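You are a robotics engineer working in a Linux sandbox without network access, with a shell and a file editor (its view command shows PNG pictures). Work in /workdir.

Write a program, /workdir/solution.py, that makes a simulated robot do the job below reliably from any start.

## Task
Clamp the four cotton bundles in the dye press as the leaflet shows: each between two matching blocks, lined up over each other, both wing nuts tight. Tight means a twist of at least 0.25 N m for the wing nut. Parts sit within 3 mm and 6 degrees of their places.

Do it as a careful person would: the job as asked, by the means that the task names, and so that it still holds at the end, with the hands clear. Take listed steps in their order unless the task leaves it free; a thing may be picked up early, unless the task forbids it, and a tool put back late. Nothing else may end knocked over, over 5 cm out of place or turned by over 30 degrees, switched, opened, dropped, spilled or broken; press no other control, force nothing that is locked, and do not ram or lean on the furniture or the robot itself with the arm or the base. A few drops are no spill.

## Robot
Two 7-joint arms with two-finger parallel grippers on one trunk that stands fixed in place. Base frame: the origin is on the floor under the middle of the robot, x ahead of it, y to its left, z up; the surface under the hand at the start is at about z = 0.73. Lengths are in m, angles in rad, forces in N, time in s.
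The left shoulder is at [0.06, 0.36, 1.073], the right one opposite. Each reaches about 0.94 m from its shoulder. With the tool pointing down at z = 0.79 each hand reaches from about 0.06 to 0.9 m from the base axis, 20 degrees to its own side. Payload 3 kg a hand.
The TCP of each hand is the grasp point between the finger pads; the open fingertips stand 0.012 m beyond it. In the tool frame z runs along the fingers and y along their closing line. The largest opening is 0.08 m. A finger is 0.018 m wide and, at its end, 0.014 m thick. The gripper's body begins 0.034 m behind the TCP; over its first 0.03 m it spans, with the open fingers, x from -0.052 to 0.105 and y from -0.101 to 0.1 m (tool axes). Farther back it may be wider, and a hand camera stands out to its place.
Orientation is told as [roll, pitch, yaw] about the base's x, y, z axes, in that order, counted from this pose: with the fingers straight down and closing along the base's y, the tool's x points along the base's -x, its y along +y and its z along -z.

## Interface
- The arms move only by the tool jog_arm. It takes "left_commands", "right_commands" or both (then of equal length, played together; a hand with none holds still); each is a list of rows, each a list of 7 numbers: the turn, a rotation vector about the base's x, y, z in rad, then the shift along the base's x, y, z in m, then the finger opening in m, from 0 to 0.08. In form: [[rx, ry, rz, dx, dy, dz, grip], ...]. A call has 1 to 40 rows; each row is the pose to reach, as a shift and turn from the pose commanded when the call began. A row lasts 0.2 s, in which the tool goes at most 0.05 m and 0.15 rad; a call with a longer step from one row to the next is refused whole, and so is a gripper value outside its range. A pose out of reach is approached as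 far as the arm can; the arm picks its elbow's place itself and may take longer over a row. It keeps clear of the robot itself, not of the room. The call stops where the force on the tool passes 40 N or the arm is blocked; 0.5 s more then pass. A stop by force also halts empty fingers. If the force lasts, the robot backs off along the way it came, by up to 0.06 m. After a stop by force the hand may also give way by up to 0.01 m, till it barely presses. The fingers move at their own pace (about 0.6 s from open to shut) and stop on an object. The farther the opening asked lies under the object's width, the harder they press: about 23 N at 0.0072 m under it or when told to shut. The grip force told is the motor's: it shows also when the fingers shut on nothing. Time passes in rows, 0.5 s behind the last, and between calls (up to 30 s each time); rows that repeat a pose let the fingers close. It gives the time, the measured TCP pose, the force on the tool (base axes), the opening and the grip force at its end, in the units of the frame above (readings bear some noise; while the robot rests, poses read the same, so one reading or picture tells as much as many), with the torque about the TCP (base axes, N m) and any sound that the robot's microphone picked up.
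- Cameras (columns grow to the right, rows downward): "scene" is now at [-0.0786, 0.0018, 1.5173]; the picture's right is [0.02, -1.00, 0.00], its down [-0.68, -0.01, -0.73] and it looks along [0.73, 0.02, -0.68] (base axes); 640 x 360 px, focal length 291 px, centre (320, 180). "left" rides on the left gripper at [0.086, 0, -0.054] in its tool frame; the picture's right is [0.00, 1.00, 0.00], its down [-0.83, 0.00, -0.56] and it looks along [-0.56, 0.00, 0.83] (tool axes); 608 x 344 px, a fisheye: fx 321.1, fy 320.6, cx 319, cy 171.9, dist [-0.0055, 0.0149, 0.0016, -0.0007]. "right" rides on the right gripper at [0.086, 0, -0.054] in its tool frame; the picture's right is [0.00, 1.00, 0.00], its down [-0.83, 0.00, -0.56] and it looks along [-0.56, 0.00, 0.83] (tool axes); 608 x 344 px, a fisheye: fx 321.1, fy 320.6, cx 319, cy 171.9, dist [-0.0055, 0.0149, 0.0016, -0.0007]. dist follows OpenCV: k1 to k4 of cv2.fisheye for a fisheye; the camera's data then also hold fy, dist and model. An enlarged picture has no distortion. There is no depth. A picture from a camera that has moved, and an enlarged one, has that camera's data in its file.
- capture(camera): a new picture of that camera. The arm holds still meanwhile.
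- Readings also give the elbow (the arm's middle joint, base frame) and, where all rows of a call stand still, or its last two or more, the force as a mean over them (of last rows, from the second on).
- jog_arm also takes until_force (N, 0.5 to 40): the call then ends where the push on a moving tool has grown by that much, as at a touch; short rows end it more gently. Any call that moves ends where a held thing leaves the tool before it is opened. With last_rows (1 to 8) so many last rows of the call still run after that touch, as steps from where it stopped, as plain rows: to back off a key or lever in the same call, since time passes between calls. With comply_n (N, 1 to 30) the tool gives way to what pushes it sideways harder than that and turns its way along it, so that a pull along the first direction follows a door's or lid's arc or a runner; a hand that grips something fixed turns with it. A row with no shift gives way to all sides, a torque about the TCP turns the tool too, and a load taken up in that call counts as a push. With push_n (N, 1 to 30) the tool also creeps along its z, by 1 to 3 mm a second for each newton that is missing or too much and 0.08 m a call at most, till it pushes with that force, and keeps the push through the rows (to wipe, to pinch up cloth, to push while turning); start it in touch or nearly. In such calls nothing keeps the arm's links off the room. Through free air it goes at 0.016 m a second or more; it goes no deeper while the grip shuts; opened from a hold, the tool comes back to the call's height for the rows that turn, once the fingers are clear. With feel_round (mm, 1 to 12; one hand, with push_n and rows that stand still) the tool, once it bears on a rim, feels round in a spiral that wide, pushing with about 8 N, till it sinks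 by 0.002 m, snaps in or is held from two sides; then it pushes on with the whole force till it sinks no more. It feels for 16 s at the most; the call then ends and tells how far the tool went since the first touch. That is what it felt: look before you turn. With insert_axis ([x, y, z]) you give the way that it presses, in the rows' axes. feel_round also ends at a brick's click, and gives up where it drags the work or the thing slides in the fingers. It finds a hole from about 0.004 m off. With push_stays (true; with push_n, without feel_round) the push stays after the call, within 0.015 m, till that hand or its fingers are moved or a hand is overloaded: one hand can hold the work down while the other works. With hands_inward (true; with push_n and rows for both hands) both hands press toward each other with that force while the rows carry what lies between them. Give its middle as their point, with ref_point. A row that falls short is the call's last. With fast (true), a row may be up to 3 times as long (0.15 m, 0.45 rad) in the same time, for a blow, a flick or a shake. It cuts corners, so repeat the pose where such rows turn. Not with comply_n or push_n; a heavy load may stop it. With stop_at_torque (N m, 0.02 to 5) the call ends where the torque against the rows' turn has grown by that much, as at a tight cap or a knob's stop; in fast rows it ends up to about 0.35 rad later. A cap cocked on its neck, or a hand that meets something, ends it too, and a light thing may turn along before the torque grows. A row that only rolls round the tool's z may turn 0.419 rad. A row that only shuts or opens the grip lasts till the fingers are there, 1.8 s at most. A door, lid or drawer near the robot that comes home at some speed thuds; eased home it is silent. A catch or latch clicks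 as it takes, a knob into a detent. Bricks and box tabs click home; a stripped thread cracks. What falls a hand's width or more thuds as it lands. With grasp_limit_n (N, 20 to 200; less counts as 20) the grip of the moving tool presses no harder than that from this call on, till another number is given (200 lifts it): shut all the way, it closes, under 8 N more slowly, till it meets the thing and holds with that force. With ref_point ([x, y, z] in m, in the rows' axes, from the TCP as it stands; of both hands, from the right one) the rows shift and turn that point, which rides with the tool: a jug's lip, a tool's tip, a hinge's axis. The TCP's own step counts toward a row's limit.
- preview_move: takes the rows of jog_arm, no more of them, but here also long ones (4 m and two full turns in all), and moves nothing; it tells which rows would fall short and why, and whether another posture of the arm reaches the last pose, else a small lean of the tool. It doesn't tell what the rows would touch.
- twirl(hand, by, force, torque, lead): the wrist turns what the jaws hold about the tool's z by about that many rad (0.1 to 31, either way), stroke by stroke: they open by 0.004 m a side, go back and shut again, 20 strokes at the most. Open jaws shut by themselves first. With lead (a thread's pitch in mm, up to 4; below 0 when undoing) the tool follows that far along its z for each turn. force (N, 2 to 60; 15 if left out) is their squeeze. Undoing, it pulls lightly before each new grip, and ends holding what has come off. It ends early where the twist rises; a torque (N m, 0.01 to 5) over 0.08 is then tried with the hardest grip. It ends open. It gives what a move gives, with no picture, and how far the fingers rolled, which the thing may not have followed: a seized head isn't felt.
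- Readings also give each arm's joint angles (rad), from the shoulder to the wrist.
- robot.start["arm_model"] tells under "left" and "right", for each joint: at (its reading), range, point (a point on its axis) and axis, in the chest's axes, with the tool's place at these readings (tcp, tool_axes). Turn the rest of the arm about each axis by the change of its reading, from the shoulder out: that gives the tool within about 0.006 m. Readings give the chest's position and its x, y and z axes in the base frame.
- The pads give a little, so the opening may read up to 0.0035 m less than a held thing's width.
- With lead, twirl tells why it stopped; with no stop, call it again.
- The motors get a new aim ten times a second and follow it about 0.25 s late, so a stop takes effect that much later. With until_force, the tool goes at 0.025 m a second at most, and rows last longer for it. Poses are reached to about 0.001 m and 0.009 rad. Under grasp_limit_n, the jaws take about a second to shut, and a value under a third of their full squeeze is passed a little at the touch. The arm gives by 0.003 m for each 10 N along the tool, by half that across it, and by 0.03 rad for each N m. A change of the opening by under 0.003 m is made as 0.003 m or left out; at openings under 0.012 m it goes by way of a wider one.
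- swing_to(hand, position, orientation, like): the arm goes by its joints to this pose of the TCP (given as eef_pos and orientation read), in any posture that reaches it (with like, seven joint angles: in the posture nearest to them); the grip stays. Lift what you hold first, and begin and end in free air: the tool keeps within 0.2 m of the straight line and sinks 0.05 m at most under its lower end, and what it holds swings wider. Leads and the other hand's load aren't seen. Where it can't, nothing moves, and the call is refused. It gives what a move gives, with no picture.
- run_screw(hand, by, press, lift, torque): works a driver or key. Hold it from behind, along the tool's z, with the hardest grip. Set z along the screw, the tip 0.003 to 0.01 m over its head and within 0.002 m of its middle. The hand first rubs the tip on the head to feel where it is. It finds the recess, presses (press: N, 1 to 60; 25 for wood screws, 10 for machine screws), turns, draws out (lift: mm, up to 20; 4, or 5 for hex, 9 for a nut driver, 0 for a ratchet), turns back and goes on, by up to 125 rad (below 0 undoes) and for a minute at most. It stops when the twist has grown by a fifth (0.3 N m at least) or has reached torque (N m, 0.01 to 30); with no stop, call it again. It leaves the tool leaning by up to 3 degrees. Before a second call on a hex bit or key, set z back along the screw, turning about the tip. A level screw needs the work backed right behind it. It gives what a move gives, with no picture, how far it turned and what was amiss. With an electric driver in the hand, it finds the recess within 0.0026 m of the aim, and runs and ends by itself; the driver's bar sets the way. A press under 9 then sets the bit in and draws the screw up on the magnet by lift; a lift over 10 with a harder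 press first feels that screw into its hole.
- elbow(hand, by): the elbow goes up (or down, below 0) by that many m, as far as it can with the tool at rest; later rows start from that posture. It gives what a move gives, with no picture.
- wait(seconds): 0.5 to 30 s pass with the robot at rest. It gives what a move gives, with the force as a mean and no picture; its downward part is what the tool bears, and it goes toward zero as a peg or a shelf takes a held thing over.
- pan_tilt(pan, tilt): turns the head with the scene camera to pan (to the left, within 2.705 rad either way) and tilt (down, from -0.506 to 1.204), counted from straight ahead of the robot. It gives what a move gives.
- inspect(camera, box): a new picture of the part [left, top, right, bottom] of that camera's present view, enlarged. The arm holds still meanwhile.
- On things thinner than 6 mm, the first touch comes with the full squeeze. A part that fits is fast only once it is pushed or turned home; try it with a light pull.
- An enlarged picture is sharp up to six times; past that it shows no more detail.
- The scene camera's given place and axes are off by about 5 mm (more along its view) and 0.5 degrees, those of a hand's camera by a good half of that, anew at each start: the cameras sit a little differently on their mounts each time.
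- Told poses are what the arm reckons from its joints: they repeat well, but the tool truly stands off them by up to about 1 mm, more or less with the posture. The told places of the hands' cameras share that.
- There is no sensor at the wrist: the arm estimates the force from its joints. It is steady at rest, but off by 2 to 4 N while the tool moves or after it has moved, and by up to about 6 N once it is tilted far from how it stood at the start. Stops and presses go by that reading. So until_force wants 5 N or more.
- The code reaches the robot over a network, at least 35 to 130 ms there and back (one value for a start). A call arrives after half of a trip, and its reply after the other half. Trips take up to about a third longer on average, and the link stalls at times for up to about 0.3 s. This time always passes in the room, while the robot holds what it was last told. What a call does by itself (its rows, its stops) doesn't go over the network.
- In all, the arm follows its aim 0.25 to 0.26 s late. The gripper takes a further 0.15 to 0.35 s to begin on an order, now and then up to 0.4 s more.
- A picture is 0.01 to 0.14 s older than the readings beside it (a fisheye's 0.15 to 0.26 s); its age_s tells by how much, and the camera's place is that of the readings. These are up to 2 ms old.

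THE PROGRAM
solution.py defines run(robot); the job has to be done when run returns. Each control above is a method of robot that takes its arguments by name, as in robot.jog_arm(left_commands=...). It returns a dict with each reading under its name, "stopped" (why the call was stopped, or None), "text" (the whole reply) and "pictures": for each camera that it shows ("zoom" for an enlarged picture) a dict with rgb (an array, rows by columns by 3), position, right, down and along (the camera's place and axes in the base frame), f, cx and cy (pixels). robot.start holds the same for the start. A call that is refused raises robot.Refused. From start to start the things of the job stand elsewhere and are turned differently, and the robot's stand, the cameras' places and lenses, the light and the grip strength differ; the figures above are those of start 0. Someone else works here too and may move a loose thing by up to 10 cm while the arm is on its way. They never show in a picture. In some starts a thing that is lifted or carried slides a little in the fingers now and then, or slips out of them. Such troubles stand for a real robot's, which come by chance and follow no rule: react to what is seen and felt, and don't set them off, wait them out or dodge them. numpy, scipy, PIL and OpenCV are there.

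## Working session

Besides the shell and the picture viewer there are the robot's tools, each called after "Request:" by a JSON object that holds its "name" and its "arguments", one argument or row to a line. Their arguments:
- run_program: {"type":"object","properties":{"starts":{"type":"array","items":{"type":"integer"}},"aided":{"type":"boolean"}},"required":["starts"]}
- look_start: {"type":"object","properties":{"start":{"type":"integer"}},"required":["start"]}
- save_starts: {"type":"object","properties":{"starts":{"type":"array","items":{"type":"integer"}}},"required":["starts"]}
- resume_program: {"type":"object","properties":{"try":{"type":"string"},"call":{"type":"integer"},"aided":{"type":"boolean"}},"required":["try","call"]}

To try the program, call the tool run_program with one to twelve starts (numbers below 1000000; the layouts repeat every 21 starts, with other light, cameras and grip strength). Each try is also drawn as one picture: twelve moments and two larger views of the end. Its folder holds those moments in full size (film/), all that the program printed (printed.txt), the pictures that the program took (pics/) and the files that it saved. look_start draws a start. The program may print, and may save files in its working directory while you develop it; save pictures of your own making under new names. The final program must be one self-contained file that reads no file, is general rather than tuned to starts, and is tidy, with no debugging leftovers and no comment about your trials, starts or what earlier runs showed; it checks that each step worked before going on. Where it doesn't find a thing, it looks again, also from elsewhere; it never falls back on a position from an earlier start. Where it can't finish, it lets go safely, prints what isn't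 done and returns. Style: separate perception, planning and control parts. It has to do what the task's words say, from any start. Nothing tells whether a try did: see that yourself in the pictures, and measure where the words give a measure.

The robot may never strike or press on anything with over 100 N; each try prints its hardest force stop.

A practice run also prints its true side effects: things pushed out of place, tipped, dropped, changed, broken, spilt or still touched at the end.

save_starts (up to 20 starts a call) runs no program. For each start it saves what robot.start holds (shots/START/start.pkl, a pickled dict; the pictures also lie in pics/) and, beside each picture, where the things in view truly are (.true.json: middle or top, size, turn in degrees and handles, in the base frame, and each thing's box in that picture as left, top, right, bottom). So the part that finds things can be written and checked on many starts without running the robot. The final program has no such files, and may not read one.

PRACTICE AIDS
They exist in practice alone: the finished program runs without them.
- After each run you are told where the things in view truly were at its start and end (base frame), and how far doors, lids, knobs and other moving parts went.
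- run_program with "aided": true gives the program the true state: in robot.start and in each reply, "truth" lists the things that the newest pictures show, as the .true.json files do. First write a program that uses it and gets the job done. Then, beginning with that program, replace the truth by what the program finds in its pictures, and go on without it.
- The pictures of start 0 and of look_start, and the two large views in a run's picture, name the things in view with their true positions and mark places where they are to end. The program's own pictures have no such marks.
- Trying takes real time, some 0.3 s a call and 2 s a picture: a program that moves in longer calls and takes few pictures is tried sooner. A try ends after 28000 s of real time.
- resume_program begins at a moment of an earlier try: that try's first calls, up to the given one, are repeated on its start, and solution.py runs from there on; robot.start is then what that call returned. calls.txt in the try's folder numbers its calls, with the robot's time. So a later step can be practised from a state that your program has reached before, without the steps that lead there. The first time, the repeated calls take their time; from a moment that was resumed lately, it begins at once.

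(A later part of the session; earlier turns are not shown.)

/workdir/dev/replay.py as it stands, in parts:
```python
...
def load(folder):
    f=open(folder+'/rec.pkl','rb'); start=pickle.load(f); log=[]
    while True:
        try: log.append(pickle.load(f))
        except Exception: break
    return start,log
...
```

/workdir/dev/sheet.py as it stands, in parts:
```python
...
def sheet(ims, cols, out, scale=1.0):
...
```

```bash
cd /workdir && cat src/30_planning.py
```

```text
# ======================================================================================
# Planning
# ======================================================================================

UPPER_ARM, FOREARM, WRIST_OFFSET, TOOL_LENGTH = 0.3266, 0.3928, 0.088, 0.207
EASY_STRETCH, FULL_STRETCH = 0.695, 0.711
WRIST_MIDDLE, WRIST_RANGE = 0.785, 3.0  # the last 0.14 rad of that range come from the elbow
OVER_RODS = MAT_Z + ROD_TOP + 0.04
HOVER = 0.04
CLEARANCE = 0.003
SPARE_OPENING = 0.01
PARKED_JOINTS = (-0.53, -0.33, 0.0, 2.68, 0.0, 0.78, -0.83)


def shoulder(hand):
    return np.array([0.06, 0.36 * SIDE[hand], 1.073])


def bearing(hand, point):
    x, y = point[:2] - shoulder(hand)[:2]
    return np.arctan2(y, x)


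def tool_pose(position, yaw, lean=(0, 0, 0)):
    """The tool pointing down at that yaw, then leant by a level rotation vector."""
    return pose(position, turn=lean) @ pose(yaw=yaw) @ DOWN


def middle_yaw(hand, point):
    """The tool's yaw at that point when the wrist is in the middle of its range."""
    return bearing(hand, point) - SIDE[hand] * WRIST_MIDDLE


def yaw_and_lean(hand, tool):
    """The reverse of tool_pose, with the yaw counted so that it lies in the wrist's range."""
    middle = middle_yaw(hand, tool[:3, 3])
    yaw = middle + wrap(yaw_of(tool @ DOWN) - middle)
    return yaw, turn_of(tool @ DOWN @ pose(yaw=-yaw))


def posture(hand, tool):
    """With the elbow up: the wrist's distance from the shoulder, its roll off the middle, its bend."""
    axis, root = tool[:3, 2], shoulder(hand)
    flange, elbow = tool[:3, 3] - TOOL_LENGTH * axis, root
    for _ in range(3):
        ahead = unit(flange - elbow - axis * (axis @ (flange - elbow)))
        wrist = flange - WRIST_OFFSET * ahead
        stretch, line = norm(wrist - root), unit(wrist - root)
        along = min(UPPER_ARM, (stretch ** 2 + UPPER_ARM ** 2 - FOREARM ** 2) / (2 * stretch))
        elbow = root + along * line + np.sqrt(max(0, UPPER_ARM ** 2 - along ** 2)) * unit(UP - line * line[2])
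    roll = np.arctan2(-ahead @ tool[:3, 1], -ahead @ tool[:3, 0])
    forearm = unit(wrist - elbow)
    return stretch, wrap(roll + SIDE[hand] * WRIST_MIDDLE), np.arctan2(forearm @ ahead, forearm @ axis)


def strain(hand, tool):
    """How near a pose is to the arm's limits: 0 where it is easy, infinite where it is out of reach."""
    stretch, roll, bend = posture(hand, tool)
    if not (0.25 < stretch < FULL_STRETCH and abs(roll) < WRIST_RANGE and bend > 0.1):
        return np.inf
    return 40 * max(0, stretch - EASY_STRETCH) + max(0, abs(roll) - 2.7)


def reaches(hand, point):
    return posture(hand, tool_pose(point, 0))[0] < (EASY_STRETCH + FULL_STRETCH) / 2


def outstretched(hand, point):
    """Tool poses at the point, first upright, then leaning outward more and more to reach farther."""
    yaw = bearing(hand, point)
    return [tool_pose(point, yaw - SIDE[hand] * turn) @ pose(turn=(0, lean, 0)) for turn, lean in
            [(0, 0), (np.pi / 2, 0), (-np.pi / 2, 0)] + [(np.pi, lean) for lean in np.arange(0, 0.85, 0.1)]]


def parking(hand):
    return tool_pose((0.40, 0.56 * SIDE[hand], 0.98), -0.3 * SIDE[hand])


def lookout(hand, point, yaw, height, slant=0.45):
    """A tool pose in reach whose camera sees the point from that high, about that far off plumb."""
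    tool = tool_pose((0, 0, 0), yaw)
    tool[:3, 3] = point - apply(tool, CAMERA_AT + height * np.array([-np.tan(slant), 0, 1]))
    while posture(hand, tool)[0] > EASY_STRETCH:
        tool[:2, 3] -= 0.01 * heading(bearing(hand, tool[:3, 3]))
    return tool


def hand_gap(tool, opening, surroundings):
    """How far the hand is from its surroundings; the fingertips may come nearer end on."""
    limits = np.array(finger_boxes(opening) + list(HAND_BOXES))
    limits[:, 2] = np.minimum(limits[:, 2], FINGER_TIP - CLEARANCE)
    middles, halves = limits.mean(2), np.ptp(limits, axis=2) / 2
    corners = apply(tool, middles[:, None] + halves[:, None] * grid(*[(-1, 1)] * 3)).reshape(-1, 3)
    near = ((surroundings.points > corners.min(0) - 0.02) & (surroundings.points < corners.max(0) + 0.02)).all(1)
    points = apply(inv(tool), surroundings.points[near])
    return min(surroundings.gap(corners), box_gap(points[:, None] - middles, halves).min(initial=1))


def between(hand, poses, step, turn_step):
    """Tool poses in short steps from the first of the poses through the others."""
    path = []
    for start, end in zip(poses, poses[1:]):
        (yaw0, lean0), (yaw1, lean1) = yaw_and_lean(hand, start), yaw_and_lean(hand, end)
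        shift = end[:3, 3] - start[:3, 3]
        turn = abs(yaw1 - yaw0) + 1.8 * norm(lean1 - lean0)
        count = int(np.ceil(max(norm(shift) / step, turn / turn_step, 1)))
        path += [tool_pose(start[:3, 3] + s * shift, yaw0 + s * (yaw1 - yaw0), lean0 + s * (lean1 - lean0))
                 for s in np.arange(1, count + 1) / count]
    return path


def route(hand, start, end, opening, load, surroundings):
    """Waypoints from start to end, as low as they can be with the hand and its load well clear."""
    def is_clear(tool):
        room = min(0.015, 0.002 + 0.3 * min(norm((tool - other)[:2, 3]) for other in (start, end)))
        return hand_gap(tool, opening, surroundings) > room and (
            load is None or load.kind.shape.gap(apply(inv(tool @ load.pose), surroundings.points)) > room)

    lowest = max(start[2, 3], end[2, 3])
    for z in np.r_[np.arange(lowest, OVER_RODS + 0.03, 0.02), max(lowest, OVER_RODS + 0.05)]:
        level = [at_height(start, z), at_height(end, z)]
        if all(map(is_clear, between(hand, level, 0.015, 0.1))):
            break
    return level + [end]


def clearing_height(part, press):
    """How far a part is lifted before it is carried; one that sits on the rods has to leave them."""
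    rods = apply(inv(part.pose) @ press, [[x, 0, part.pose[2, 3] - MAT_Z] for x in (-ROD_X, ROD_X)])
    if part.kind in ON_RODS and part.kind.shape.gap(rods) < 0.003:
        return max(0.02, MAT_Z + ROD_TOP + 0.018 - part.pose[2, 3])
    return HOVER


# ---- Gripping and moving parts

@dataclass
class Hold:
    """A way for a hand to hold a part that lies at a pose."""
    hand: str
    grip: Grip
    pose: np.ndarray
    cost: float

    @property
    def tool(self):
        return self.pose @ self.grip.tool

    @property
    def opening(self):
        return self.grip.width + SPARE_OPENING


def holds(part, surroundings, hands, grips):
    """The holds on a part that are in reach and leave the open hand clear; deep, firm ones cost least."""
    found = []
    for frame, grip in product([unrolled(part.pose) @ turn for turn in part.kind.turns()], grips):
        tool = frame @ grip.tool
        if tilt_of(tool @ DOWN) > 1.1:
            continue
        able = [Hold(hand, grip, frame, strain(hand, tool) + 20 * grip.tool[2, 3] + (not grip.is_firm))
                for hand in hands]
        able = [hold for hold in able if hold.cost < np.inf]
        gap = hand_gap(tool, able[0].opening, surroundings) if able else 0
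        if gap >= CLEARANCE:
            found += [replace(hold, cost=hold.cost + 300 * max(0, 0.004 - gap)) for hold in able]
    return found


def firm_grips(part):
    return [grip for grip in part.kind.grips if grip.is_firm and tilt_of(part.pose) < 0.01]


@dataclass
class Transfer:
    part: Part
    take: Hold
    put: Hold

    @property
    def cost(self):
        turn = yaw_and_lean(self.take.hand, self.take.tool)[0] - yaw_and_lean(self.put.hand, self.put.tool)[0]
        return self.take.cost + self.put.cost + 0.2 * abs(turn) + norm((self.take.pose - self.put.pose)[:3, 3])


def best_transfer(parts, goals, bench, firm=True):
    """The cheapest way to bring one of the parts to one of the goal poses in one go, or None."""
    transfers = []
    for part in parts:
        surroundings = bench.without(part).surroundings()
        takes = holds(part, surroundings, HANDS, firm_grips(part) if firm else part.kind.grips)
        hands, grips = {take.hand for take in takes}, {take.grip for take in takes}
        puts = [hold for goal in goals for hold in holds(Part(part.kind, goal), surroundings, hands, grips)]
        transfers += [Transfer(part, take, put) for take, put in product(takes, puts)
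                      if take.hand == put.hand and take.grip is put.grip]
    return min(transfers, key=lambda transfer: transfer.cost, default=None)


def goal_poses(step, press):
    """The poses that a step allows; a nut can be set on at any turn."""
    return swivelled(press @ step.pose, np.arange(6 if step.kind is NUT else 1) * np.pi / 6)


def free_spots(part, bench, keep_clear):
    """Spots to set a part down on; first those that are near, roomy and away from the table's edge."""
    radius = min(part.kind.radius, 0.05)
    local = grid(*[np.linspace(-far, far, round(far / 0.004)) for far in MAT_SIZE / 2 - radius - 0.004])
    spots = apply(bench.mat, with_z(local, 0))
    outlines = [other.footprint for other in [bench.base, *bench.loose] if other is not part]
    room = np.min([outline_gaps(spots, outline) for outline in [*outlines, *keep_clear]], 0) - radius
    costs = (norm(spots - part.middle, axis=1) + 25 * np.maximum(0, 0.03 - room)
             + 15 * np.maximum(0, 0.07 - local[:, 0] - MAT_SIZE[0] / 2))
    spots = spots[[index for index in np.argsort(costs) if room[index] > 0.01]]
    while len(spots):
        yield spots[0]
        spots = spots[norm(spots - spots[0], axis=1) > 0.025]
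    for step in bench.stack:
        if step.kind is BAR and not is_on_side(part.pose):
            yield apply(bench.press @ step.pose, UP * BAR.height)


def best_move(part, bench, suits, keep_clear=()):
    """A transfer that leaves a part upright on a free spot that suits it, or None.

    A part that lies on its side is let go while it still leans, and tips upright by itself.
    """
    kind, foot = part.kind, np.abs(part.kind.outline[:, 1]).max()
    release = pose((0, -foot, 0.008), turn=(0.57, 0, 0)) @ pose((0, foot, 0)) if is_on_side(part.pose) else EYE
    if is_on_side(part.pose) and kind is WASHER:
        release = pose((0, -foot, 0.002), turn=(0.9, 0, 0)) @ pose((0, foot, 0))
    for spot in free_spots(part, bench, keep_clear):
        if any(reaches(hand, spot + UP * FINGER_TIP) for hand in HANDS):
            rests = [Part(kind, pose(spot, yaw)) for yaw in np.arange(0, 2 * np.pi / kind.folds - 0.01, np.pi / 6)]
            goals = [rest.pose @ release for rest in rests if suits(rest)
                     and all(other.gap(rest.footprint) > 0.005 for other in bench.without(part).loose)]
            transfer = best_transfer([part], goals, bench, firm=False) if goals else None
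            if transfer:
                return transfer
    return None


def best_relay(part, goals, bench):
    """A move after which the part can be brought to one of the goals in one go."""
    return best_move(part, bench, lambda rest: best_transfer([rest], goals, bench.without(part)))


def stays_handy(part, bench):
    """Whether a part can still be gripped firmly when the press is full."""
    return bool(holds(part, replace(bench.without(part), stack=STEPS).surroundings(), HANDS,
                      firm_grips(part) or part.kind.grips))


def best_stowing(part, bench, keep_clear=(), press=None):
    """A move out of the way, to where the part stays handy with the press at that pose."""
    later = replace(bench.without(part), press=bench.press if press is None else press)
    return best_move(part, bench, lambda rest: stays_handy(rest, later), keep_clear)


def in_the_way(outlines, parts, margin):
    return [part for part in parts if any(part.gap(outline) < margin for outline in outlines)]


# ---- Dragging a part that can't be gripped where it lies

@dataclass
class Drag:
    """The shut fingers press on a part's top at the tool pose and slide it along the way."""
    hand: str
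    tool: np.ndarray
    way: np.ndarray
    swept: np.ndarray
    blockers: list


def fingertip_poses(hand, point):
    """Tool poses with the lowest edge of the shut fingers on the point."""
    for tool in outstretched(hand, point):
        yield tool @ pose((FINGER_WIDTH / 2 * (tool[2, 0] > 0.01), 0, -FINGER_TIP))


def best_drag(part, bench):
    """The shortest drag, past the fewest other parts, after which a part can be gripped with ease."""
    kind, others = part.kind, bench.without(part).loose
    fixed = replace(bench, loose=[]).surroundings()

    def is_handy(way):
        rest = Part(kind, at_height(levelled(pose(way) @ part.pose), MAT_Z))
        return (box_gap(apply(inv(bench.mat), rest.middle)[:2], MAT_SIZE / 2) < -0.03
                and any(strain(hold.hand, hold.tool) == 0 for hold in holds(rest, fixed, HANDS, firm_grips(rest))))

    drags = []
    for direction in with_z(heading(yaw_of(bench.mat) + np.arange(12) * np.pi / 6), 0):
        length = next((length for length in np.arange(0, 0.2, 0.01) if is_handy(length * direction)), None)
        if length is None:
            continue
        way = (length + 0.005 + 0.03 * (tilt_of(part.pose) > 0.01)) * direction
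        swept = hull(np.r_[part.footprint, part.footprint + way[:2]])
        if bench.base.gap(swept) < min(0.005, bench.base.gap(part.footprint)):
            continue
        point = apply(part.pose, UP * kind.height) + min(0.012, 0.2 * kind.radius) * direction
        options = [(tilt_of(tool @ DOWN), hand, tool) for hand in HANDS for tool in fingertip_poses(hand, point)]
        for _, hand, tool in sorted(options, key=lambda option: option[0]):
            path = [pose(share * way) @ tool for share in np.linspace(0, 1, 5)]
            if all(strain(hand, frame) < 0.5 and hand_gap(frame, 0, fixed) > CLEARANCE for frame in path):
                blockers = [other for other in others if other.gap(swept) < 0.024
                            or min(hand_gap(frame, 0, joined([other.body])) for frame in path) < CLEARANCE]
                drags.append(Drag(hand, tool, way, swept, blockers))
                break
    return min(drags, key=lambda drag: norm(drag.way) + 0.02 * len(drag.blockers), default=None)


# ---- Walking the press into reach

@dataclass
class Stride:
    """One end of the press is lifted by its rod, pulled, swung about the other end and pulled again."""
    end: int
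    first_pull: float
    yaw: float
    last_pull: float

    def poses(self, press):
        def pulled(frame, length):
            return [frame @ pose((self.end * way, 0, 0)) for way in np.linspace(0, length, 2 + int(length / 0.04))]

        path = pulled(press, self.first_pull)
        heel, swing = apply(path[-1], (-self.end * BASE_SIZE[0] / 2, 0, 0)), wrap(self.yaw - yaw_of(press))
        path += [swung(path[-1], heel, angle) for angle in np.linspace(0, swing, 2 + int(abs(swing) / 0.1))[1:]]
        return path + pulled(path[-1], self.last_pull)[1:]

    def tool_path(self, press):
        """The hand that can do it with the least lean, and its poses; None if neither can."""
        rod = apply(press, (self.end * ROD_X, 0, ROD_TOP - 0.014))
        options = [(tilt_of(tool @ DOWN) + posture(hand, tool)[0], hand, tool)
                   for hand in HANDS for tool in outstretched(hand, rod)]
        for _, hand, tool in sorted(options, key=lambda option: option[0]):
            path = [frame @ inv(press) @ tool for frame in self.poses(press)]
            if all(strain(hand, frame) < 0.4 for frame in path):
                return hand, path
        return None


@dataclass
class Walk:
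    goal: np.ndarray
    strides: list
    swept: list
    blockers: list
    cost: float


def walks_to(goal, bench):
    """The ways to bring the press to the goal in two strides."""
    length, press = BASE_SIZE[0], bench.press
    for end, overshoot in product((-1, 1), np.arange(0, 0.13, 0.015)):
        way = apply(inv(press) @ goal, (end * (length / 2 + overshoot), 0, 0)) * end + (length / 2, 0, 0)
        swing = np.arcsin(np.clip(way[1] / length, -1, 1))
        pull = way[0] - length * np.cos(swing)
        if abs(way[1]) > length or pull < -0.003:
            continue
        first = Stride(end, max(0, pull), yaw_of(press) + swing, 0)
        second, path = Stride(-end, 0, yaw_of(goal), overshoot), first.poses(press)
        if first.tool_path(press) and second.tool_path(path[-1]):
            swept = [Part(BASE, frame).footprint for frame in path + second.poses(path[-1])]
            blockers = in_the_way(swept, bench.loose, 0.007)
            effort = sum(1 + 40 * part.kind.radius for part in blockers) + 3 * (pull + overshoot) + abs(swing)
            yield Walk(goal, [first, second], swept, blockers, 3 + effort)


def awkwardness(press, bench):
    """How many parts would have to be passed from hand to hand with the press there; infinite if out of reach."""
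    total = 0
    for step in STEPS:
        place = apply(press @ step.pose, UP * FINGER_TIP)
        putters = {hand for hand in HANDS if reaches(hand, place)}
        takers = {hand for hand in HANDS for part in bench.loose if part.kind is step.kind
                  and (SIDE[hand] * part.middle[1] > 0 or reaches(hand, part.middle))}
        if not putters or (takers and not putters & takers):
            total += 1 if putters and step.kind not in (BOARD, BAR) else np.inf
    return total


def best_walk(bench):
    """The walk that brings the press to where it saves the most work; None where it is best left."""
    goals = [pose((x, y, MAT_Z), yaw) for x, y, yaw in
             grid(np.arange(0.6, 0.765, 0.01), np.arange(-0.06, 0.065, 0.015), (-np.pi / 2, np.pi / 2))]
    goals = [goal for goal in goals if outline_gaps(Part(BASE, goal).footprint, mat_outline(bench.mat)).max() < 0.005]
    costs = [awkwardness(goal, bench) + 5 * norm((goal - bench.press)[:3, 3]) for goal in goals]
    best, least = None, awkwardness(bench.press, bench)
    for cost, goal in sorted(zip(costs, goals), key=lambda entry: entry[0])[:24]:
        for walk in walks_to(goal, bench) if cost + 3 < least else ():
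            if cost + walk.cost < least:
                best, least = walk, cost + walk.cost
    return best


# ---- Turning the nuts

def stroke_start(hand, nut):
    """The tool pose on a nut's hub from which the wrist has the most room for half a turn clockwise."""
    hub = nut[:3, 3] + UP * (FINGER_TIP + 0.0035)
    best = middle_yaw(hand, hub) + np.pi / 2 - 0.3
    return tool_pose(hub, best + wrap(yaw_of(nut) - HUB_FLAT - best, np.pi))
```

```bash
cd /workdir && cat src/40_control.py src/50_job.py dev/rec.py dev/t_stack.py dev/t_right.py dev/t_thread.py
```

```text
# ======================================================================================
# Control
# ======================================================================================

class Link:
    """The robot and its latest readings."""

    def __init__(self, robot):
        self.robot = robot
        self.readings, self.moved = dict(robot.start), False
        self.offsets = {hand: np.zeros(3) for hand in HANDS}  # from the told to the true tool position

    def call(self, name, **arguments):
        try:
            reply = getattr(self.robot, name)(**arguments)
        except self.robot.Refused as refusal:
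            raise Trouble(f"{name} was refused: {refusal}") from refusal
        self.readings.update(reply)
        self.moved = name == "jog_arm"
        return reply

    def come_to_rest(self):
        """Pictures are older than the readings beside them, so the arm has to have stood for a while."""
        if self.moved:
            self.call("wait", seconds=0.6)

    def tool(self, hand):
        turn = Rotation.from_euler("xyz", self.readings[hand + "_orientation"]).as_rotvec()
        return pose(self.readings[hand + "_eef_pos"] + self.offsets[hand], turn=turn) @ DOWN

    def width(self, hand):
        return self.readings[hand + "_grip_width"]


class Arm:
    """One arm. Rows count from the commanded pose, so that pose is kept here as the aim."""

    def __init__(self, link, hand):
        self.link, self.hand = link, hand
        self.aim = link.tool(hand)
        self.opening = min(MAX_OPENING, link.width(hand))
        self.load = None  # the part in the fingers, with its pose in the tool's frame

    @property
    def aim(self):
        return pose(self.link.offsets[self.hand]) @ self._commanded

    @aim.setter
    def aim(self, frame):
        self._commanded = pose(-self.link.offsets[self.hand]) @ frame

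    @property
    def tool(self):
        return self.link.tool(self.hand)

    @property
    def width(self):
        return self.link.width(self.hand)

    @property
    def force(self):
        return np.array(self.link.readings[self.hand + "_contact_force"])

    @property
    def torque(self):
        return self.link.readings[self.hand + "_ft_torque"][2]

    @property
    def elbow_is_aside(self):
        return abs(self.link.readings[self.hand + "_joint angles"][2]) > 0.6

    def jog(self, rows, **options):
        rows = [[float(value) for value in (*row, self.opening)] for row in rows]
        return self.link.call("jog_arm", **{self.hand + "_commands": rows}, **options)["stopped"]

    def follow(self, poses, **options):
        """Go through the poses; gives why the arm stopped short, or None."""
        while poses:
            rows, start = [], self.aim
            for frame in poses[:40]:
                turn = turn_of(frame @ inv(start))
                if norm(turn) > 2.95:
                    break
                rows.append(np.r_[turn, frame[:3, 3] - start[:3, 3]])
            stopped = self.jog(rows, **options)
            self.aim, poses = poses[len(rows) - 1], poses[len(rows):]
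            miss = inv(self.aim) @ self.tool
            if stopped or norm(miss[:3, 3]) > 0.008 or norm(turn_of(miss)) > 0.06:
                self.aim = self.tool
                if stopped and "row's line" in stopped and norm(rows[-1][:3]) < 0.01:
                    line = unit(rows[-1][3:])
                    self.aim = pose(line * (line @ (self.tool[:3, 3] - start[:3, 3]))) @ start
                return stopped or "the arm fell short of its aim"
        return None

    def move(self, *targets, step=0.045, turn_step=0.14, **options):
        """Go through free air and come to rest."""
        stopped = self.follow(between(self.hand, [self.aim, *targets], step, turn_step) + [targets[-1]], **options)
        if stopped:
            raise Trouble(stopped)

    def park(self):
        """Go out of the way, and there raise the elbow, which drifts aside as the arm works."""
        goal = parking(self.hand)
        if norm(self.aim - goal) > 0.03:
            self.move(at_height(self.aim, max(self.aim[2, 3], OVER_RODS)), goal)
            self.link.call("swing_to", hand=self.hand, position=self._commanded[:3, 3].tolist(),
                           orientation=[0.0, 0.0, float(yaw_of(goal @ DOWN))], like=list(PARKED_JOINTS))

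    def steady(self):
        """In free air: let the reckoned aim drift toward the measured pose, so that errors fade."""
        self.aim = moved(self.aim, 0.25 * np.r_[(self.tool - self.aim)[:3, 3], turn_of(self.tool @ inv(self.aim))])

    def feel(self, target, force=7.0, creep=0.004):
        """Go straight to the target, the last bit slowly; gives whether it touched on the way."""
        way = target[:3, 3] - self.aim[:3, 3]
        poses = between(self.hand, [self.aim, pose(-min(creep, norm(way)) * unit(way)) @ target], 0.005, 0.05)
        poses += [pose(-left * unit(way)) @ target for left in np.arange(0, min(creep, norm(way)), 0.001)[::-1]]
        stopped = self.follow(poses, until_force=force)
        if stopped and "force" not in stopped:
            raise Trouble(stopped)
        return bool(stopped)

    def grip(self, opening):
        self.opening = float(np.clip(opening, 0, MAX_OPENING))
        self.jog([np.zeros(6)])


# ======================================================================================
# The job
# ======================================================================================

class Job:
    def __init__(self, robot):
        self.link = Link(robot)
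        self.eyes = Eyes(self.link)
        self.arms = {hand: Arm(self.link, hand) for hand in HANDS}
        self.bench = Bench()

    def park(self, *hands):
        for hand in hands or HANDS:
            self.arms[hand].park()

    def travel(self, arm, tool):
        self.park(*(hand for hand in HANDS if hand != arm.hand or (arm.elbow_is_aside and not arm.load)))
        arm.move(*route(arm.hand, arm.aim, tool, max(arm.width, arm.opening), arm.load, self.bench.surroundings()))
        arm.steady()

    def get_bearings(self):
        bench = self.bench
        self.park()
        mat = self.eyes.mat()
        press = self.eyes.survey("scene", mat, wanted=[BASE])[0].pose
        sights = []
        loose = (0.01, 0.01, 0.005, 0.01, 0.01, 0.05)
        for hand in HANDS:
            arm = self.arms[hand]
            arm.opening = MAX_OPENING
            for turn in (1.6, 0.0):
                middle = apply(press, UP * BASE_TOP)
                arm.move(lookout(hand, middle, bearing(hand, middle) - SIDE[hand] * (turn - 0.4), 0.30))
                view = self.eyes.look_at(hand, (BASE.shape, press))
                fit = locate(view, BASE.shape, swivelled(press, (-0.02, 0, 0.02)), 0.03, loose)
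                sights.append((hand, view, BASE.shape, fit.pose))
            pads = pad_shape(arm.width)
            view = self.eyes.look(hand, apply(arm.tool, pads.points))
            view.hiders = []
            guesses = [pose(depth * unit(view.tool[:3, 3] - view.eye)) @ view.tool for depth in np.arange(-4, 5) * 0.0015]
            sights.append((hand, view, pads, locate(view, pads, guesses, 0.008, (0.004,) * 6, axes=view.pose[:3, :2].T).pose))
            self.park(hand)
        view = self.eyes.look_at("scene", (BASE.shape, press))
        sights.append(("scene", view, BASE.shape, locate(view, BASE.shape, [press], 0.005, loose).pose))
        bench.press = self.eyes.calibrate(sights)
        bench.mat = self.eyes.mat()
        bench.loose = self.eyes.survey("scene", bench.mat, [bench.press_body])

    def take(self, part, hold):
        arm, bench, kind = self.arms[hold.hand], self.bench, part.kind
        lift = clearing_height(part, bench.press)
        arm.opening = hold.opening
        self.travel(arm, raised(hold.tool, max(lift, 0.7 * kind.radius)))
        part.pose = hold.pose
        part.pose = find_again(self.eyes.look_at(arm.hand, part.body), part, bench.bodies(part))
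        tool = unrolled(part.pose) @ hold.grip.tool
        near = tool @ pose((0, 0, -kind.height - 0.003))
        arm.move(near)
        if arm.feel(tool, creep=0) and norm((arm.aim - tool)[:3, 3]) > 0.002:
            arm.move(near)
            raise Trouble(f"the fingers met something beside the {kind.name}")
        arm.grip(0)
        log("width", arm.width - hold.grip.width)
        if not -0.006 < arm.width - hold.grip.width < 0.002:
            arm.grip(hold.opening)
            raise Trouble(f"the {kind.name} isn't between the fingers")
        view = self.eyes.look_at(arm.hand, part.body)
        part.pose = find_again(view, part, (), span=0.003)
        arm.load = Load(kind, inv(view.tool) @ part.pose, inv(view.tool) @ find_again(view, part, (), UNSURE, 0.001))
        bench.loose.remove(part)
        arm.move(raised(arm.aim, lift), step=0.02)
        return arm

    def mount(self, transfer):
        bench, kind = self.bench, transfer.part.kind
        place = inv(bench.press) @ transfer.put.pose
        lift = clearing_height(Part(kind, transfer.put.pose), bench.press)
        entry = ROD_TOP - place[2, 3] if kind in ON_RODS else POCKET_DEPTH
        arm = self.arms[transfer.take.hand]
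        if kind in (BOARD, BAR):
            arm.opening = MAX_OPENING
            self.travel(arm, raised(transfer.put.tool, lift + 0.04))
            bench.press = follow_press(self.eyes.look_at(arm.hand, bench.press_body), (BASE.shape, EYE), bench)
        self.take(transfer.part, transfer.take)

        def over(height):
            return raised(press @ place @ inv(arm.load.pose), height)

        press = bench.press
        self.travel(arm, over(lift))
        view = self.eyes.look_at(arm.hand, (kind.shape, arm.aim @ arm.load.pose), bench.press_body)
        follow_load(view, arm.load)
        held = kind.shape, view.tool @ arm.load.pose
        if kind in (BOARD, BAR):
            view = self.eyes.look_at("scene", bench.press_body, held)
            hand = hand_shape(arm.width), arm.aim
            seen = inv(follow_press(view, (BASE.shape, EYE), bench, [held, hand])) @ find_again(view, Part(kind, held[1]), [hand])
            shift = (seen - inv(bench.press) @ held[1])[0, 3] * bench.press[:3, 0]
            log("along", norm(shift))
            arm.load.pose = pose(arm.aim[:3, :3].T @ shift) @ arm.load.pose
        else:
            press = bench.press = follow_press(view, (BASE.shape, EYE), bench, [held])
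        landmark = None
        if kind in (WASHER, NUT):
            landmark = ROD_TIP, pose((place[0, 3], 0, 0))
        elif len(bench.stack) in (0, 1, 7, 8):
            landmark = next((part.body for part in bench.stack if part.kind is BOARD), (BASE.shape, EYE))
        if landmark:
            arm.move(over(min(lift, entry + 0.012)))
            view = self.eyes.look_at(arm.hand, (kind.shape, arm.aim @ arm.load.pose), (kind.shape, raised(press @ place, entry - 0.01)))
            follow_load(view, arm.load)
            press = follow_press(view, landmark, bench, [(kind.shape, view.tool @ arm.load.pose)])
        arm.move(over(entry + 0.003))
        if kind is NUT:
            return
        touched = arm.feel(over(-0.001), creep=0.009)
        log("touch", touched, (arm.aim - over(0))[2, 3], arm.force)
        arm.grip(transfer.put.opening)
        part, arm.load = Part(kind, bench.press @ place), None
        arm.move(raised(arm.aim, max(HOVER, 0.7 * kind.radius)), step=0.02)
        view = self.eyes.look_at(arm.hand, part.body, margin=0.03)
        find_again(view, part, [bench.press_body], UNSURE)
        bench.stack.append(Part(kind, place))

    def add_next(self):
        bench = self.bench
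        step = leaflet()[len(bench.stack)]
        parts = [part for part in bench.loose if part.kind is step.kind]
        log("==", len(bench.stack), step.kind.name)
        self.mount(best_transfer(parts, swivelled(bench.press @ step.pose, np.arange(6 if step.kind is NUT else 1) * np.pi / 6), bench, True))


def run(robot):
    Job(robot).get_bearings()


# ---- dev: recorder
import pickle, time, traceback
class Rec:
    def __init__(s, robot):
        s.r=robot; s.start=robot.start; s.Refused=robot.Refused; s.n=0; s.f=open('rec.pkl','wb'); pickle.dump(dict(robot.start),s.f); s.truth=robot.start.get('truth')
    def __getattr__(s,name):
        def f(**kw):
            s.n+=1
            try: r=getattr(s.r,name)(**kw)
            except s.Refused as e:
                pickle.dump((name,kw,str(e)),s.f); raise
            o=dict(r)
            o['pictures']={c:{**p,'rgb':cv2.imencode('.png',p['rgb'],[cv2.IMWRITE_PNG_COMPRESSION,1])[1]} for c,p in r['pictures'].items()}
            pickle.dump((name,kw,o),s.f); s.f.flush()
            if r.get('truth'): s.truth=r['truth']
            return r
        return f
def run(robot):
    try: main(Rec(robot))
    except Exception: print(traceback.format_exc()[-900:]); raise SystemExit(1)
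def _f(v):
    if isinstance(v,(float,np.floating)): return '%.1f'%(v*1000) if abs(v)<0.2 else '%.2f'%v
    if isinstance(v,np.ndarray): return '['+' '.join('%.1f'%x for x in v.ravel())+']'
    return str(v)
def log(*a):
    if len(a)==3 and isinstance(a[1],Fit):
        f,e=a[1],a[2]; a=(a[0],'%.2f/%d'%(f.support,f.shown),(f.pose-e)[:3,3]*1000,np.degrees(turn_of(f.pose@inv(e))))
    print('%d'%job.link.robot.n,' '.join(_f(v) for v in a))
def dump_state(job):
    kinds={id(k):k.name for k in KINDS}
    b=job.bench; P=lambda ps:[(p.kind.name,p.pose) for p in ps]
    return dict(mat=b.mat,press=b.press,stack=P(b.stack),loose=P(b.loose),backdrop=[(s.corners,f) for s,f in b.backdrop],offs=job.link.offsets,corr=job.eyes.corrections,mounts=job.eyes.mounts,
        lenses={c:{**l,'rgb':np.zeros(l['rgb'].shape,np.uint8)} for c,l in job.eyes.lenses.items()},
        arms={h:(a.aim,a.opening,P([a.load]) if a.load else None) for h,a in job.arms.items()})
KINDS=BLOCKS+(BOARD,BAR,BUNDLE,WASHER,NUT)
def save(job):
    import gzip
    pickle.dump(dump_state(job),gzip.open('state_%d.pkl'%job.link.robot.n,'wb'))
def restore(robot,path):
    import gzip
    d=pickle.load(gzip.open(path,'rb')); K={k.name:k for k in KINDS}; P=lambda ps:[Part(K[n],T) for n,T in ps]
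    robot.start=dict(robot.start); robot.start['pictures']=d['lenses']
    job=Job(robot); b=job.bench
    b.mat,b.press,b.stack,b.loose=d['mat'],d['press'],P(d['stack']),P(d['loose'])
    b.backdrop=[(Shape(0).box(*np.c_[c[0].min(0),c[0].max(0)]),f) for c,f in d['backdrop']]
    job.eyes.corrections,job.eyes.mounts,job.link.offsets=d['corr'],d['mounts'],d['offs']
    for h,(aim,op,load) in d['arms'].items():
        a=job.arms[h]; a.aim,a.opening,a.load=aim,op,P(load)[0] if load else None
        if norm((a.aim-a.tool)[:3,3])>0.0015: a.aim=a.tool
        if load: a.load=Load(a.load.kind,a.load.pose,a.load.pose)
    return job
FROM='/workdir/runs/018_start8/state_72.pkl'
def main(robot):
    global job
    if FROM: job=restore(robot,FROM)
    else: job=Job(robot); job.get_bearings()
    bad=0
    while len(job.bench.stack)<16 and bad<4:
        save(job)
        try: job.add_next()
        except Trouble as t:
            print('TROUBLE',t); bad+=1
            for a in job.arms.values():
                log(a.hand,a.aim[:3,3]*1000,a.width)
                if a.load is not None and a.width>0.004 and 'left the tool' not in str(t): return
                a.load=None; a.grip(0.08)
            job.park()
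            job.bench.loose=job.eyes.survey("scene",job.bench.mat,[job.bench.press_body])
            print(len(job.bench.loose),'loose')
    save(job)
    for p in job.bench.loose: print(p.kind.name,p.middle,tilt_of(p.pose))
def relocate(self,transfer,rest):
    bench,kind=self.bench,transfer.part.kind
    arm=self.take(transfer.part,transfer.take)
    over=lambda h: raised(transfer.put.tool,h)
    self.travel(arm,over(HOVER))
    view=self.eyes.look_at(arm.hand,(kind.shape,arm.aim@arm.load.pose),margin=0.03); follow_load(view,arm.load)
    arm.move(over(0.008))
    log('touch',arm.feel(over(0)),(arm.aim-over(0))[2,3])
    arm.grip(transfer.put.opening); arm.load=None
    arm.move(raised(arm.aim,HOVER),step=0.02)
    part=Part(kind,rest)
    part.pose=find_again(self.eyes.look_at(arm.hand,part.body,margin=0.02),part,bench.bodies())
    bench.loose.append(part)
def main(robot):
    global job
    job=restore(robot,'/workdir/runs/020_start8/state_110.pkl'); b=job.bench
    arm=job.arms['right']; arm.opening=0.08
    job.park()
    p=np.array([0.6,-0.1,MAT_Z])
    job.travel(arm,lookout('right',p,bearing('right',p),0.33))
    b.loose=job.eyes.survey('right',b.mat,[b.press_body])
    for p in b.loose: print(p.kind.name,p.middle,tilt_of(p.pose))
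    for part in [p for p in b.loose if p.kind is NUT]:
        tip=pose((0,-HUB_RADIUS,0.008),turn=(0.57,0,0))@pose((0,HUB_RADIUS,0))
        for spot in free_spots(part,b,part.middle):
            t=best_transfer([part],[pose(spot,yaw)@tip for yaw in np.arange(12)*np.pi/6],b)
            if t: break
        print(t.take.hand,spot,yaw_and_lean(t.take.hand,t.take.tool),yaw_and_lean(t.take.hand,t.put.tool),t.cost)
        relocate(job,t,pose(spot,yaw_of(t.put.pose)))
    save(job)
def spun(tool,axis,angle,drop=0):
    return pose(axis-UP*drop,angle)@pose(-axis)@tool
def extra(job): return [l for l in job.link.readings['text'].split('\n') if not l.startswith(('left_','right_','chest','head','time'))]
TIPZ=MAT_Z+ROD_TOP
def st(arm,tag): log(tag,'dev',(arm.tool-arm.aim)[:3,3]*1000,arm.force,'T %.2f'%arm.torque,'w',arm.width)
def roll(arm,tool): return yaw_and_lean(arm.hand,tool)[0]-bearing(arm.hand,tool[:3,3])+SIDE[arm.hand]*WRIST_MIDDLE
def turn(arm,axis,by,rate=0.14,drop=0,**o):
    a0=arm.aim; n=int(np.ceil(abs(by)/rate))
    rows=[np.r_[0,0,by*s,(spun(a0,axis,by*s,drop*s)-a0)[:3,3]] for s in np.r_[np.linspace(0,1,n+1)[1:],1]]
    r=arm.jog(rows,**o)
    if r: print(r[:150]); by=wrap(yaw_of(arm.tool@inv(a0))-by/2)+by/2
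    arm.aim=spun(a0,axis,by,drop)
    return r
def see(arm,nut):
    v=job.eyes.look_at(arm.hand,nut.body)
    f=locate(v,NUT.shape,swivelled(nut.pose,np.arange(-4,5)*0.15),0.005,(0.0003,0.0003,0.005,0.02,0.02,0.2),axes=np.array([UP,0*UP])); log('nut',f,at_height(nut.pose,TIPZ))
    nut.pose=pose((*nut.pose[:2,3],f.pose[2,3]),yaw_of(f.pose))
def start_nut():
    b=job.bench
    for k in range(3):
        arm=job.arms['right']; arm.opening=0.08; p=np.array([0.6,-0.1,MAT_Z])
        job.travel(arm,lookout('right',p,bearing('right',p),0.33))
        b.loose=job.eyes.survey('right',b.mat,[b.press_body],[NUT])
        try: job.add_next(); break
        except Trouble as t:
            print(t)
            for a in job.arms.values(): a.load=None
    arm=[a for a in job.arms.values() if a.load][0]
    place=leaflet()[len(b.stack)].pose; axis=(arm.aim@arm.load.pose)[:3,3]
    arm.move(spun(arm.aim,axis,2.6-roll(arm,arm.aim)))
    arm.feel(raised(arm.aim,-0.011),5,creep=0.011); log('felt',(arm.tool@arm.load.pose)[2,3]-TIPZ); st(arm,'felt')
    for k in range(2): turn(arm,axis,-2.6,push_n=8); st(arm,'turned')
    nut=Part(NUT,levelled(arm.tool@arm.load.pose)); arm.load=None
    arm.aim=at_height(arm.aim,arm.tool[2,3]-0.0047)
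    print(arm.feel(raised(arm.aim,0.012),14,creep=0.012)); st(arm,'pulled')
    arm.grip(0.05); see(arm,nut)
    b.stack.append(Part(NUT,place))
    return arm,nut
def stroke(arm,nut,by=np.pi,rate=0.4,**o):
    tools=[pose(nut.pose[:3,3]+UP*0.0155,yaw_of(nut.pose)+y)@DOWN for y in (0,np.pi)]
    tool=min(tools,key=lambda t:abs(roll(arm,t)-1.2))
    arm.move(pose((tool-arm.aim)[:3,3])@arm.aim)
    d=roll(arm,tool)-roll(arm,arm.aim)
    for k in range(1+int(abs(d)>3.15)): turn(arm,tool[:3,3],d/(1+int(abs(d)>3.15)),0.4)
    arm.grip(0)
    r=turn(arm,tool[:3,3],-by,rate,**o); st(arm,'stroke')
    by=-wrap(yaw_of(arm.tool@inv(tool))+by/2)+by/2
    nut.pose=moved(nut.pose,np.r_[0.4*(arm.tool-arm.aim)[:2,3],-by/2/np.pi*THREAD_PITCH,0,0,-by])
    arm.grip(0.05)
    return r
def main(robot):
    global job,log
    job=restore(robot,'/workdir/runs/022_start8/state_46.pkl'); b=job.bench
    nuts=[]
    for i in range(2):
        arm,nut=start_nut(); nuts.append((arm.hand,nut.pose))
        for k in range(9):
            if stroke(arm,nut): break
            if k%3==2: see(arm,nut)
        b.stack[-1].pose=inv(b.press)@nut.pose
        arm.move(raised(arm.aim,0.04))
    save(job)
```

```bash
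cd /workdir && cat dev/replay.py dev/t_x.py dev/sheet.py; ls shots runs; nproc; free -g
```

```text
"""offline replay of a recorded run: R=Replay('runs/009_start4'); S.main(R)"""
import sys, pickle, cv2, numpy as np
sys.path.insert(0,'/workdir'); sys.path.insert(0,'/workdir/dev')
import solution as S
from sheet import sheet
class End(BaseException): pass
def load(folder):
    f=open(folder+'/rec.pkl','rb'); start=pickle.load(f); log=[]
    while True:
        try: log.append(pickle.load(f))
        except Exception: break
    return start,log
def decode(o):
    o=dict(o); o['pictures']={c:{**p,'rgb':cv2.imdecode(p['rgb'],1)} for c,p in o['pictures'].items()}; return o
class Replay:
    class Refused(Exception): pass
    def __init__(s,folder,stop=None,strict=False):
        s.start,s.log=load(folder); s.n=0; s.stop=stop; s.strict=strict; s.truth=s.start.get('truth')
    def __getattr__(s,name):
        def f(**kw):
            if s.n>=len(s.log) or s.n==s.stop: raise End('end of log')
            n,k,o=s.log[s.n]
            if n!=name or k.get('camera')!=kw.get('camera'): raise End(f'diverged at {s.n+1}: {name} vs {n}')
            if 'box' in k and np.abs(np.array(k['box'])-kw['box']).max()>12: print('box differs at',s.n+1,k['box'],kw['box'])
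            s.n+=1
            if isinstance(o,str): raise s.Refused(o)
            if o.get('truth'): s.truth=o['truth']
            return decode(o)
        return f
def draw(view,bodies,hiders=(),scale=1,colour=(255,0,255),img=None,label=None):
    if img is None:
        img=np.ascontiguousarray(np.clip(view.rgb,0,255).astype(np.uint8)[:,:,::-1])
        if scale!=1: img=cv2.resize(img,None,fx=scale,fy=scale,interpolation=cv2.INTER_CUBIC)
    for shape,T in bodies:
        _,px,_=view.outline(shape,T,hiders)
        for u in px: cv2.circle(img,tuple(np.round(((u+.5)*scale-.5)*16).astype(int).tolist()),12,colour,-1,cv2.LINE_AA,4)
    if label: cv2.putText(img,label,(4,16),0,0.55,(0,255,255),1,cv2.LINE_AA)
    return img
CALLS=[]
def spy():
    """record every locate() call: (view, shape, guesses, fit, hiders)"""
    orig,oref,depth=S.locate,S.refine,[0]
    def note(e):
        CALLS.append(e)
        if getattr(S,'job',None): MARKS.setdefault(S.job.link.robot.n,[]).append(e)
    def locate(view,shape,guesses,span,*a,**k):
        depth[0]+=1; fit=orig(view,shape,guesses,span,*a,**k); depth[0]-=1
        note((view,shape,guesses,fit,k.get('hiders',a[1] if len(a)>1 else ()))); return fit
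    def refine(view,shape,start,reach,*a,**k):
        fit=oref(view,shape,start,reach,*a,**k)
        if not depth[0]: note((view,shape,[start],fit,k.get('hiders',a[1] if len(a)>1 else ())))
        return fit
    S.locate=locate; S.refine=refine
def lenient():
    """replay with changed code: the aim follows the recorded tool pose"""
    of=S.Arm.follow
    def follow(s,poses,**k):
        r=of(s,poses,**k); s.aim=s.tool
        return None if r and 'fell short of its aim' in r else r
    S.Arm.follow=follow
def state(folder,n):
    R=Replay(folder); job=S.restore(R,f'{folder}/state_{n}.pkl'); S.job=job; R.n=n
    for _,_,o in R.log[:n]:
        if not isinstance(o,str): job.link.readings.update(o)
    return job
np.set_printoptions(precision=4,suppress=True,linewidth=200)
MARKS={}
def rerun(folder,stop=None,quiet=False):
    """replay a run with the present code; MARKS[n] lists the locate calls made after call n"""
    lenient(); spy(); S.save=lambda j:None; R=Replay(folder,stop)
    if quiet: S.log=lambda *a:None
    try: S.main(R)
    except BaseException as e: print('END',repr(e),R.n)
    return R
def show(ns,cols=3,scale=0.7):
    ims=[]
    for n in ns:
        im=None
        for (v,sh,g,f,h),c in zip(MARKS[n],((255,0,255),(0,255,255),(255,255,0),(0,0,255))): im=draw(v,[(sh,f.pose)],h,img=im,colour=c,label=str(n))
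        ims.append(im)
    sheet(ims,cols,'/tmp/s.png',scale)
def spun(tool,axis,angle,drop=0):
    return pose(axis-UP*drop,angle)@pose(-axis)@tool
def extra(job): return [l for l in job.link.readings['text'].split('\n') if not l.startswith(('left_','right_','chest','head','time'))]
TIPZ=MAT_Z+ROD_TOP
def st(arm,tag): log(tag,'dev',(arm.tool-arm.aim)[:3,3]*1000,arm.force,'T %.2f'%arm.torque,'w',arm.width)
def roll(arm,tool): return yaw_and_lean(arm.hand,tool)[0]-bearing(arm.hand,tool[:3,3])+SIDE[arm.hand]*WRIST_MIDDLE
def turn(arm,axis,by,rate=0.14,drop=0,**o):
    a0=arm.aim; n=int(np.ceil(abs(by)/rate))
    rows=[np.r_[0,0,by*s,(spun(a0,axis,by*s,drop*s)-a0)[:3,3]] for s in np.r_[np.linspace(0,1,n+1)[1:],1]]
    r=arm.jog(rows,**o)
    if r: print(r[:150]); by=wrap(yaw_of(arm.tool@inv(a0))-by/2)+by/2
    arm.aim=spun(a0,axis,by,drop)
    return r
def see(arm,nut):
    v=job.eyes.look_at(arm.hand,nut.body)
    f=locate(v,NUT.shape,swivelled(nut.pose,np.arange(-4,5)*0.15),0.005,(0.0003,0.0003,0.005,0.02,0.02,0.2),axes=np.array([UP,0*UP])); log('nut',f,at_height(nut.pose,TIPZ))
    nut.pose=pose((*nut.pose[:2,3],f.pose[2,3]),yaw_of(f.pose))
def start_nut():
    b=job.bench
    for k in range(3):
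        arm=job.arms['right']; arm.opening=0.08; p=np.array([0.6,-0.1,MAT_Z])
        job.travel(arm,lookout('right',p,bearing('right',p),0.33))
        b.loose=job.eyes.survey('right',b.mat,[b.press_body],[NUT])
        try: job.add_next(); break
        except Trouble as t:
            print(t)
            for a in job.arms.values(): a.load=None
    arm=[a for a in job.arms.values() if a.load][0]
    place=leaflet()[len(b.stack)].pose; axis=(arm.aim@arm.load.pose)[:3,3]
    arm.move(spun(arm.aim,axis,2.6-roll(arm,arm.aim)))
    arm.feel(raised(arm.aim,-0.011),5,creep=0.011); log('felt',(arm.tool@arm.load.pose)[2,3]-TIPZ); st(arm,'felt')
    for k in range(2): turn(arm,axis,-2.6,push_n=8); st(arm,'turned')
    nut=Part(NUT,levelled(arm.tool@arm.load.pose)); arm.load=None
    arm.aim=at_height(arm.aim,arm.tool[2,3]-0.0047)
    print(arm.feel(raised(arm.aim,0.012),14,creep=0.012)); st(arm,'pulled')
    arm.grip(0.05); see(arm,nut)
    b.stack.append(Part(NUT,place))
    return arm,nut
def stroke(arm,nut,by=np.pi,rate=0.4,**o):
    tools=[pose(nut.pose[:3,3]+UP*0.0155,yaw_of(nut.pose)+y)@DOWN for y in (0,np.pi)]
    tool=min(tools,key=lambda t:abs(roll(arm,t)-1.2))
    arm.move(pose((tool-arm.aim)[:3,3])@arm.aim)
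    d=roll(arm,tool)-roll(arm,arm.aim)
    for k in range(1+int(abs(d)>3.15)): turn(arm,tool[:3,3],d/(1+int(abs(d)>3.15)),0.4)
    arm.grip(0)
    r=turn(arm,tool[:3,3],-by,rate,**o); st(arm,'stroke')
    by=-wrap(yaw_of(arm.tool@inv(tool))+by/2)+by/2
    nut.pose=moved(nut.pose,np.r_[0.4*(arm.tool-arm.aim)[:2,3],-by/2/np.pi*THREAD_PITCH,0,0,-by])
    arm.grip(0.05)
    return r
def slow(arm,nut,limit):
    tools=[pose(nut.pose[:3,3]+UP*0.0155,yaw_of(nut.pose)+y-0.39)@DOWN for y in (0,np.pi)]
    tool=min(tools,key=lambda t:abs(roll(arm,t)-1.2))
    arm.move(tool); arm.steady(); arm.grip(0); T=[arm.torque]; W=[arm.width]
    for k in range(8):
        arm.follow([spun(arm.aim,tool[:3,3],-a) for a in (0.13,0.26,0.393,0.393,0.393)]); T.append(arm.torque); W.append(arm.width)
        nut.pose=moved(nut.pose,np.r_[0,0,-THREAD_PITCH/16,0,0,-0.393])
        if arm.torque>limit: break
    lag=yaw_of(arm.tool@inv(arm.aim)); e=extra(job)[1:]
    arm.grip(0.05); print(arm.hand,T,'lag %.3f'%lag,'free',arm.torque,'w',W[0],W[-1],e); see(arm,nut)
    return T[-1]
def main(robot):
    global job,log
    job=restore(robot,'/workdir/runs/029_start8/state_179.pkl'); b=job.bench
    nuts=[(job.arms[h],Part(NUT,b.press@p.pose)) for h,p in zip(HANDS,b.stack[-2:])]
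    for limit in (0.2,0.5,1.0):
        for arm,nut in nuts:
            job.travel(arm,tool_pose(nut.pose[:3,3]+UP*0.055,bearing(arm.hand,nut.pose[:3,3])))
            see(arm,nut)
            for k in range(6):
                tools=[pose(nut.pose[:3,3]+UP*0.055,yaw_of(nut.pose)+y-0.39)@DOWN for y in (0,np.pi)]
                if not k: arm.move(min(tools,key=lambda t:abs(roll(arm,t)-1.2)))
                if slow(arm,nut,limit)>limit: break
            arm.move(raised(arm.aim,0.04))
import sys, cv2, numpy as np
def sheet(ims, cols, out, scale=1.0):
    ims=[cv2.imread(i) if isinstance(i,str) else i for i in ims]
    h=max(i.shape[0] for i in ims); w=max(i.shape[1] for i in ims)
    rows=(len(ims)+cols-1)//cols
    S=np.zeros((rows*h,cols*w,3),np.uint8)
    for k,i in enumerate(ims):
        S[(k//cols)*h:(k//cols)*h+i.shape[0],(k%cols)*w:(k%cols)*w+i.shape[1]]=i
    if scale!=1: S=cv2.resize(S,None,fx=scale,fy=scale,interpolation=cv2.INTER_AREA if scale<1 else cv2.INTER_CUBIC)
    cv2.imwrite(out,S)
if __name__=='__main__':
    sheet(sys.argv[3:], int(sys.argv[2]), sys.argv[1])
runs:
002_start0
003_start5
004_start1
004_start2
004_start3
004_start4
004_start6
004_start7
004_start8
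004_start9
005_start6
006_start5
007_start5
008_start4
009_start4
010_start0
010_start2
010_start4
010_start5
011_start8
012_start8
013_start8
014_start8
015_start8
016_start1
016_start8
017_start8
018_start8
019_start8
020_start8
021_start8
022_start8
023_start8
024_start8
025_start8
026_start8
027_start8
028_start8
029_start8
030_start8

shots:
0
1
2
3
4
5
6
7
8
9
2
               total        used        free      shared  buff/cache   available
Mem:               3           0           3           0           0           3
Swap:              0           0           0
```

```bash
cd /workdir && ls shots/0 shots/0/pics && python3 -c "
import json
d=json.load(open('shots/0/pics/000_scene.true.json'))
print(type(d)); 
print(json.dumps(d)[:1500])
"; ls runs/004_start2 runs/004_start2/film | head -30; ls runs/010_start2
```

```text
shots/0:
pics
start.pkl

shots/0/pics:
000_left.json
000_left.png
000_left.true.json
000_right.json
000_right.png
000_right.true.json
000_scene.json
000_scene.png
000_scene.true.json
<class 'dict'>
{"time_s": 0.0, "things": [{"name": "press base", "centre": [0.794, 0.054, 0.817], "size": [0.26, 0.09, 0.157], "yaw": 177.0, "tilt": 0, "foot_top_z": [0.739, 0.896], "box": [296, 124, 324, 196]}, {"name": "middle board", "centre": [0.841, 0.314, 0.745], "size": [0.26, 0.056, 0.012], "yaw": -91.0, "tilt": 0, "foot_top_z": [0.739, 0.751], "box": [218, 159, 281, 170]}, {"name": "clamp bar", "centre": [0.829, -0.286, 0.746], "size": [0.26, 0.056, 0.014], "yaw": -91.0, "tilt": 0, "foot_top_z": [0.739, 0.753], "box": [363, 160, 430, 173]}, {"name": "triangle block", "centre": [0.654, 0.267, 0.746], "size": [0.046, 0.04, 0.014], "yaw": -91.0, "tilt": 0, "foot_top_z": [0.739, 0.753], "box": [244, 191, 257, 202]}, {"name": "triangle block", "centre": [0.742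, 0.185, 0.746], "size": [0.046, 0.04, 0.014], "yaw": -121.0, "tilt": 0, "foot_top_z": [0.739, 0.753], "box": [270, 176, 281, 186]}, {"name": "cotton bundle", "centre": [0.635, -0.222, 0.748], "size": [0.056, 0.056, 0.019], "yaw": -97.0, "tilt": 0, "foot_top_z": [0.739, 0.758], "box": [378, 193, 395, 209]}, {"name": "hexagon block", "centre": [0.744, 0.421, 0.746], "size": [0.048, 0.042, 0.014], "yaw": -66.0, "tilt": 0, "foot_top_z": [0.739, 0.753], "box": [210, 176, 223, 185]}, {"name": "hexagon block", "centre": [0.652, 0.345, 0.746], "size": [0.048, 0.042, 0.014], "yaw": -96.0, "tilt": 0, "foot_top_z": [0.739, 0.753], "box": [224, 191, 237, 202]}, {"name": "cotton bundle", "centre": [0.633, -0.321, 0.748], "size": [0.056, 0.056,
runs/004_start2:
calls.txt
film
film.png
pics
printed.txt
solution.py

runs/004_start2/film:
00_0s.png
01_0s.png
02_0s.png
03_8s.png
04_8s.png
05_8s.png
06_8s.png
07_8s.png
08_8s.png
09_8s.png
10_8s.png
11_8s.png
calls.txt
film
film.png
pics
printed.txt
rec.pkl
solution.py
```

```bash
cd /workdir && python3 - <<'E'
import cv2,sys
sys.path.insert(0,'dev')
from sheet import sheet
ims=[cv2.resize(cv2.imread(f'shots/{i}/pics/000_scene.png')[100:250,160:480],None,fx=2,fy=2,interpolation=cv2.INTER_CUBIC) for i in range(10)]
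sheet(ims,3,'/tmp/s.png',1)
E
```

```text
(no output)
```

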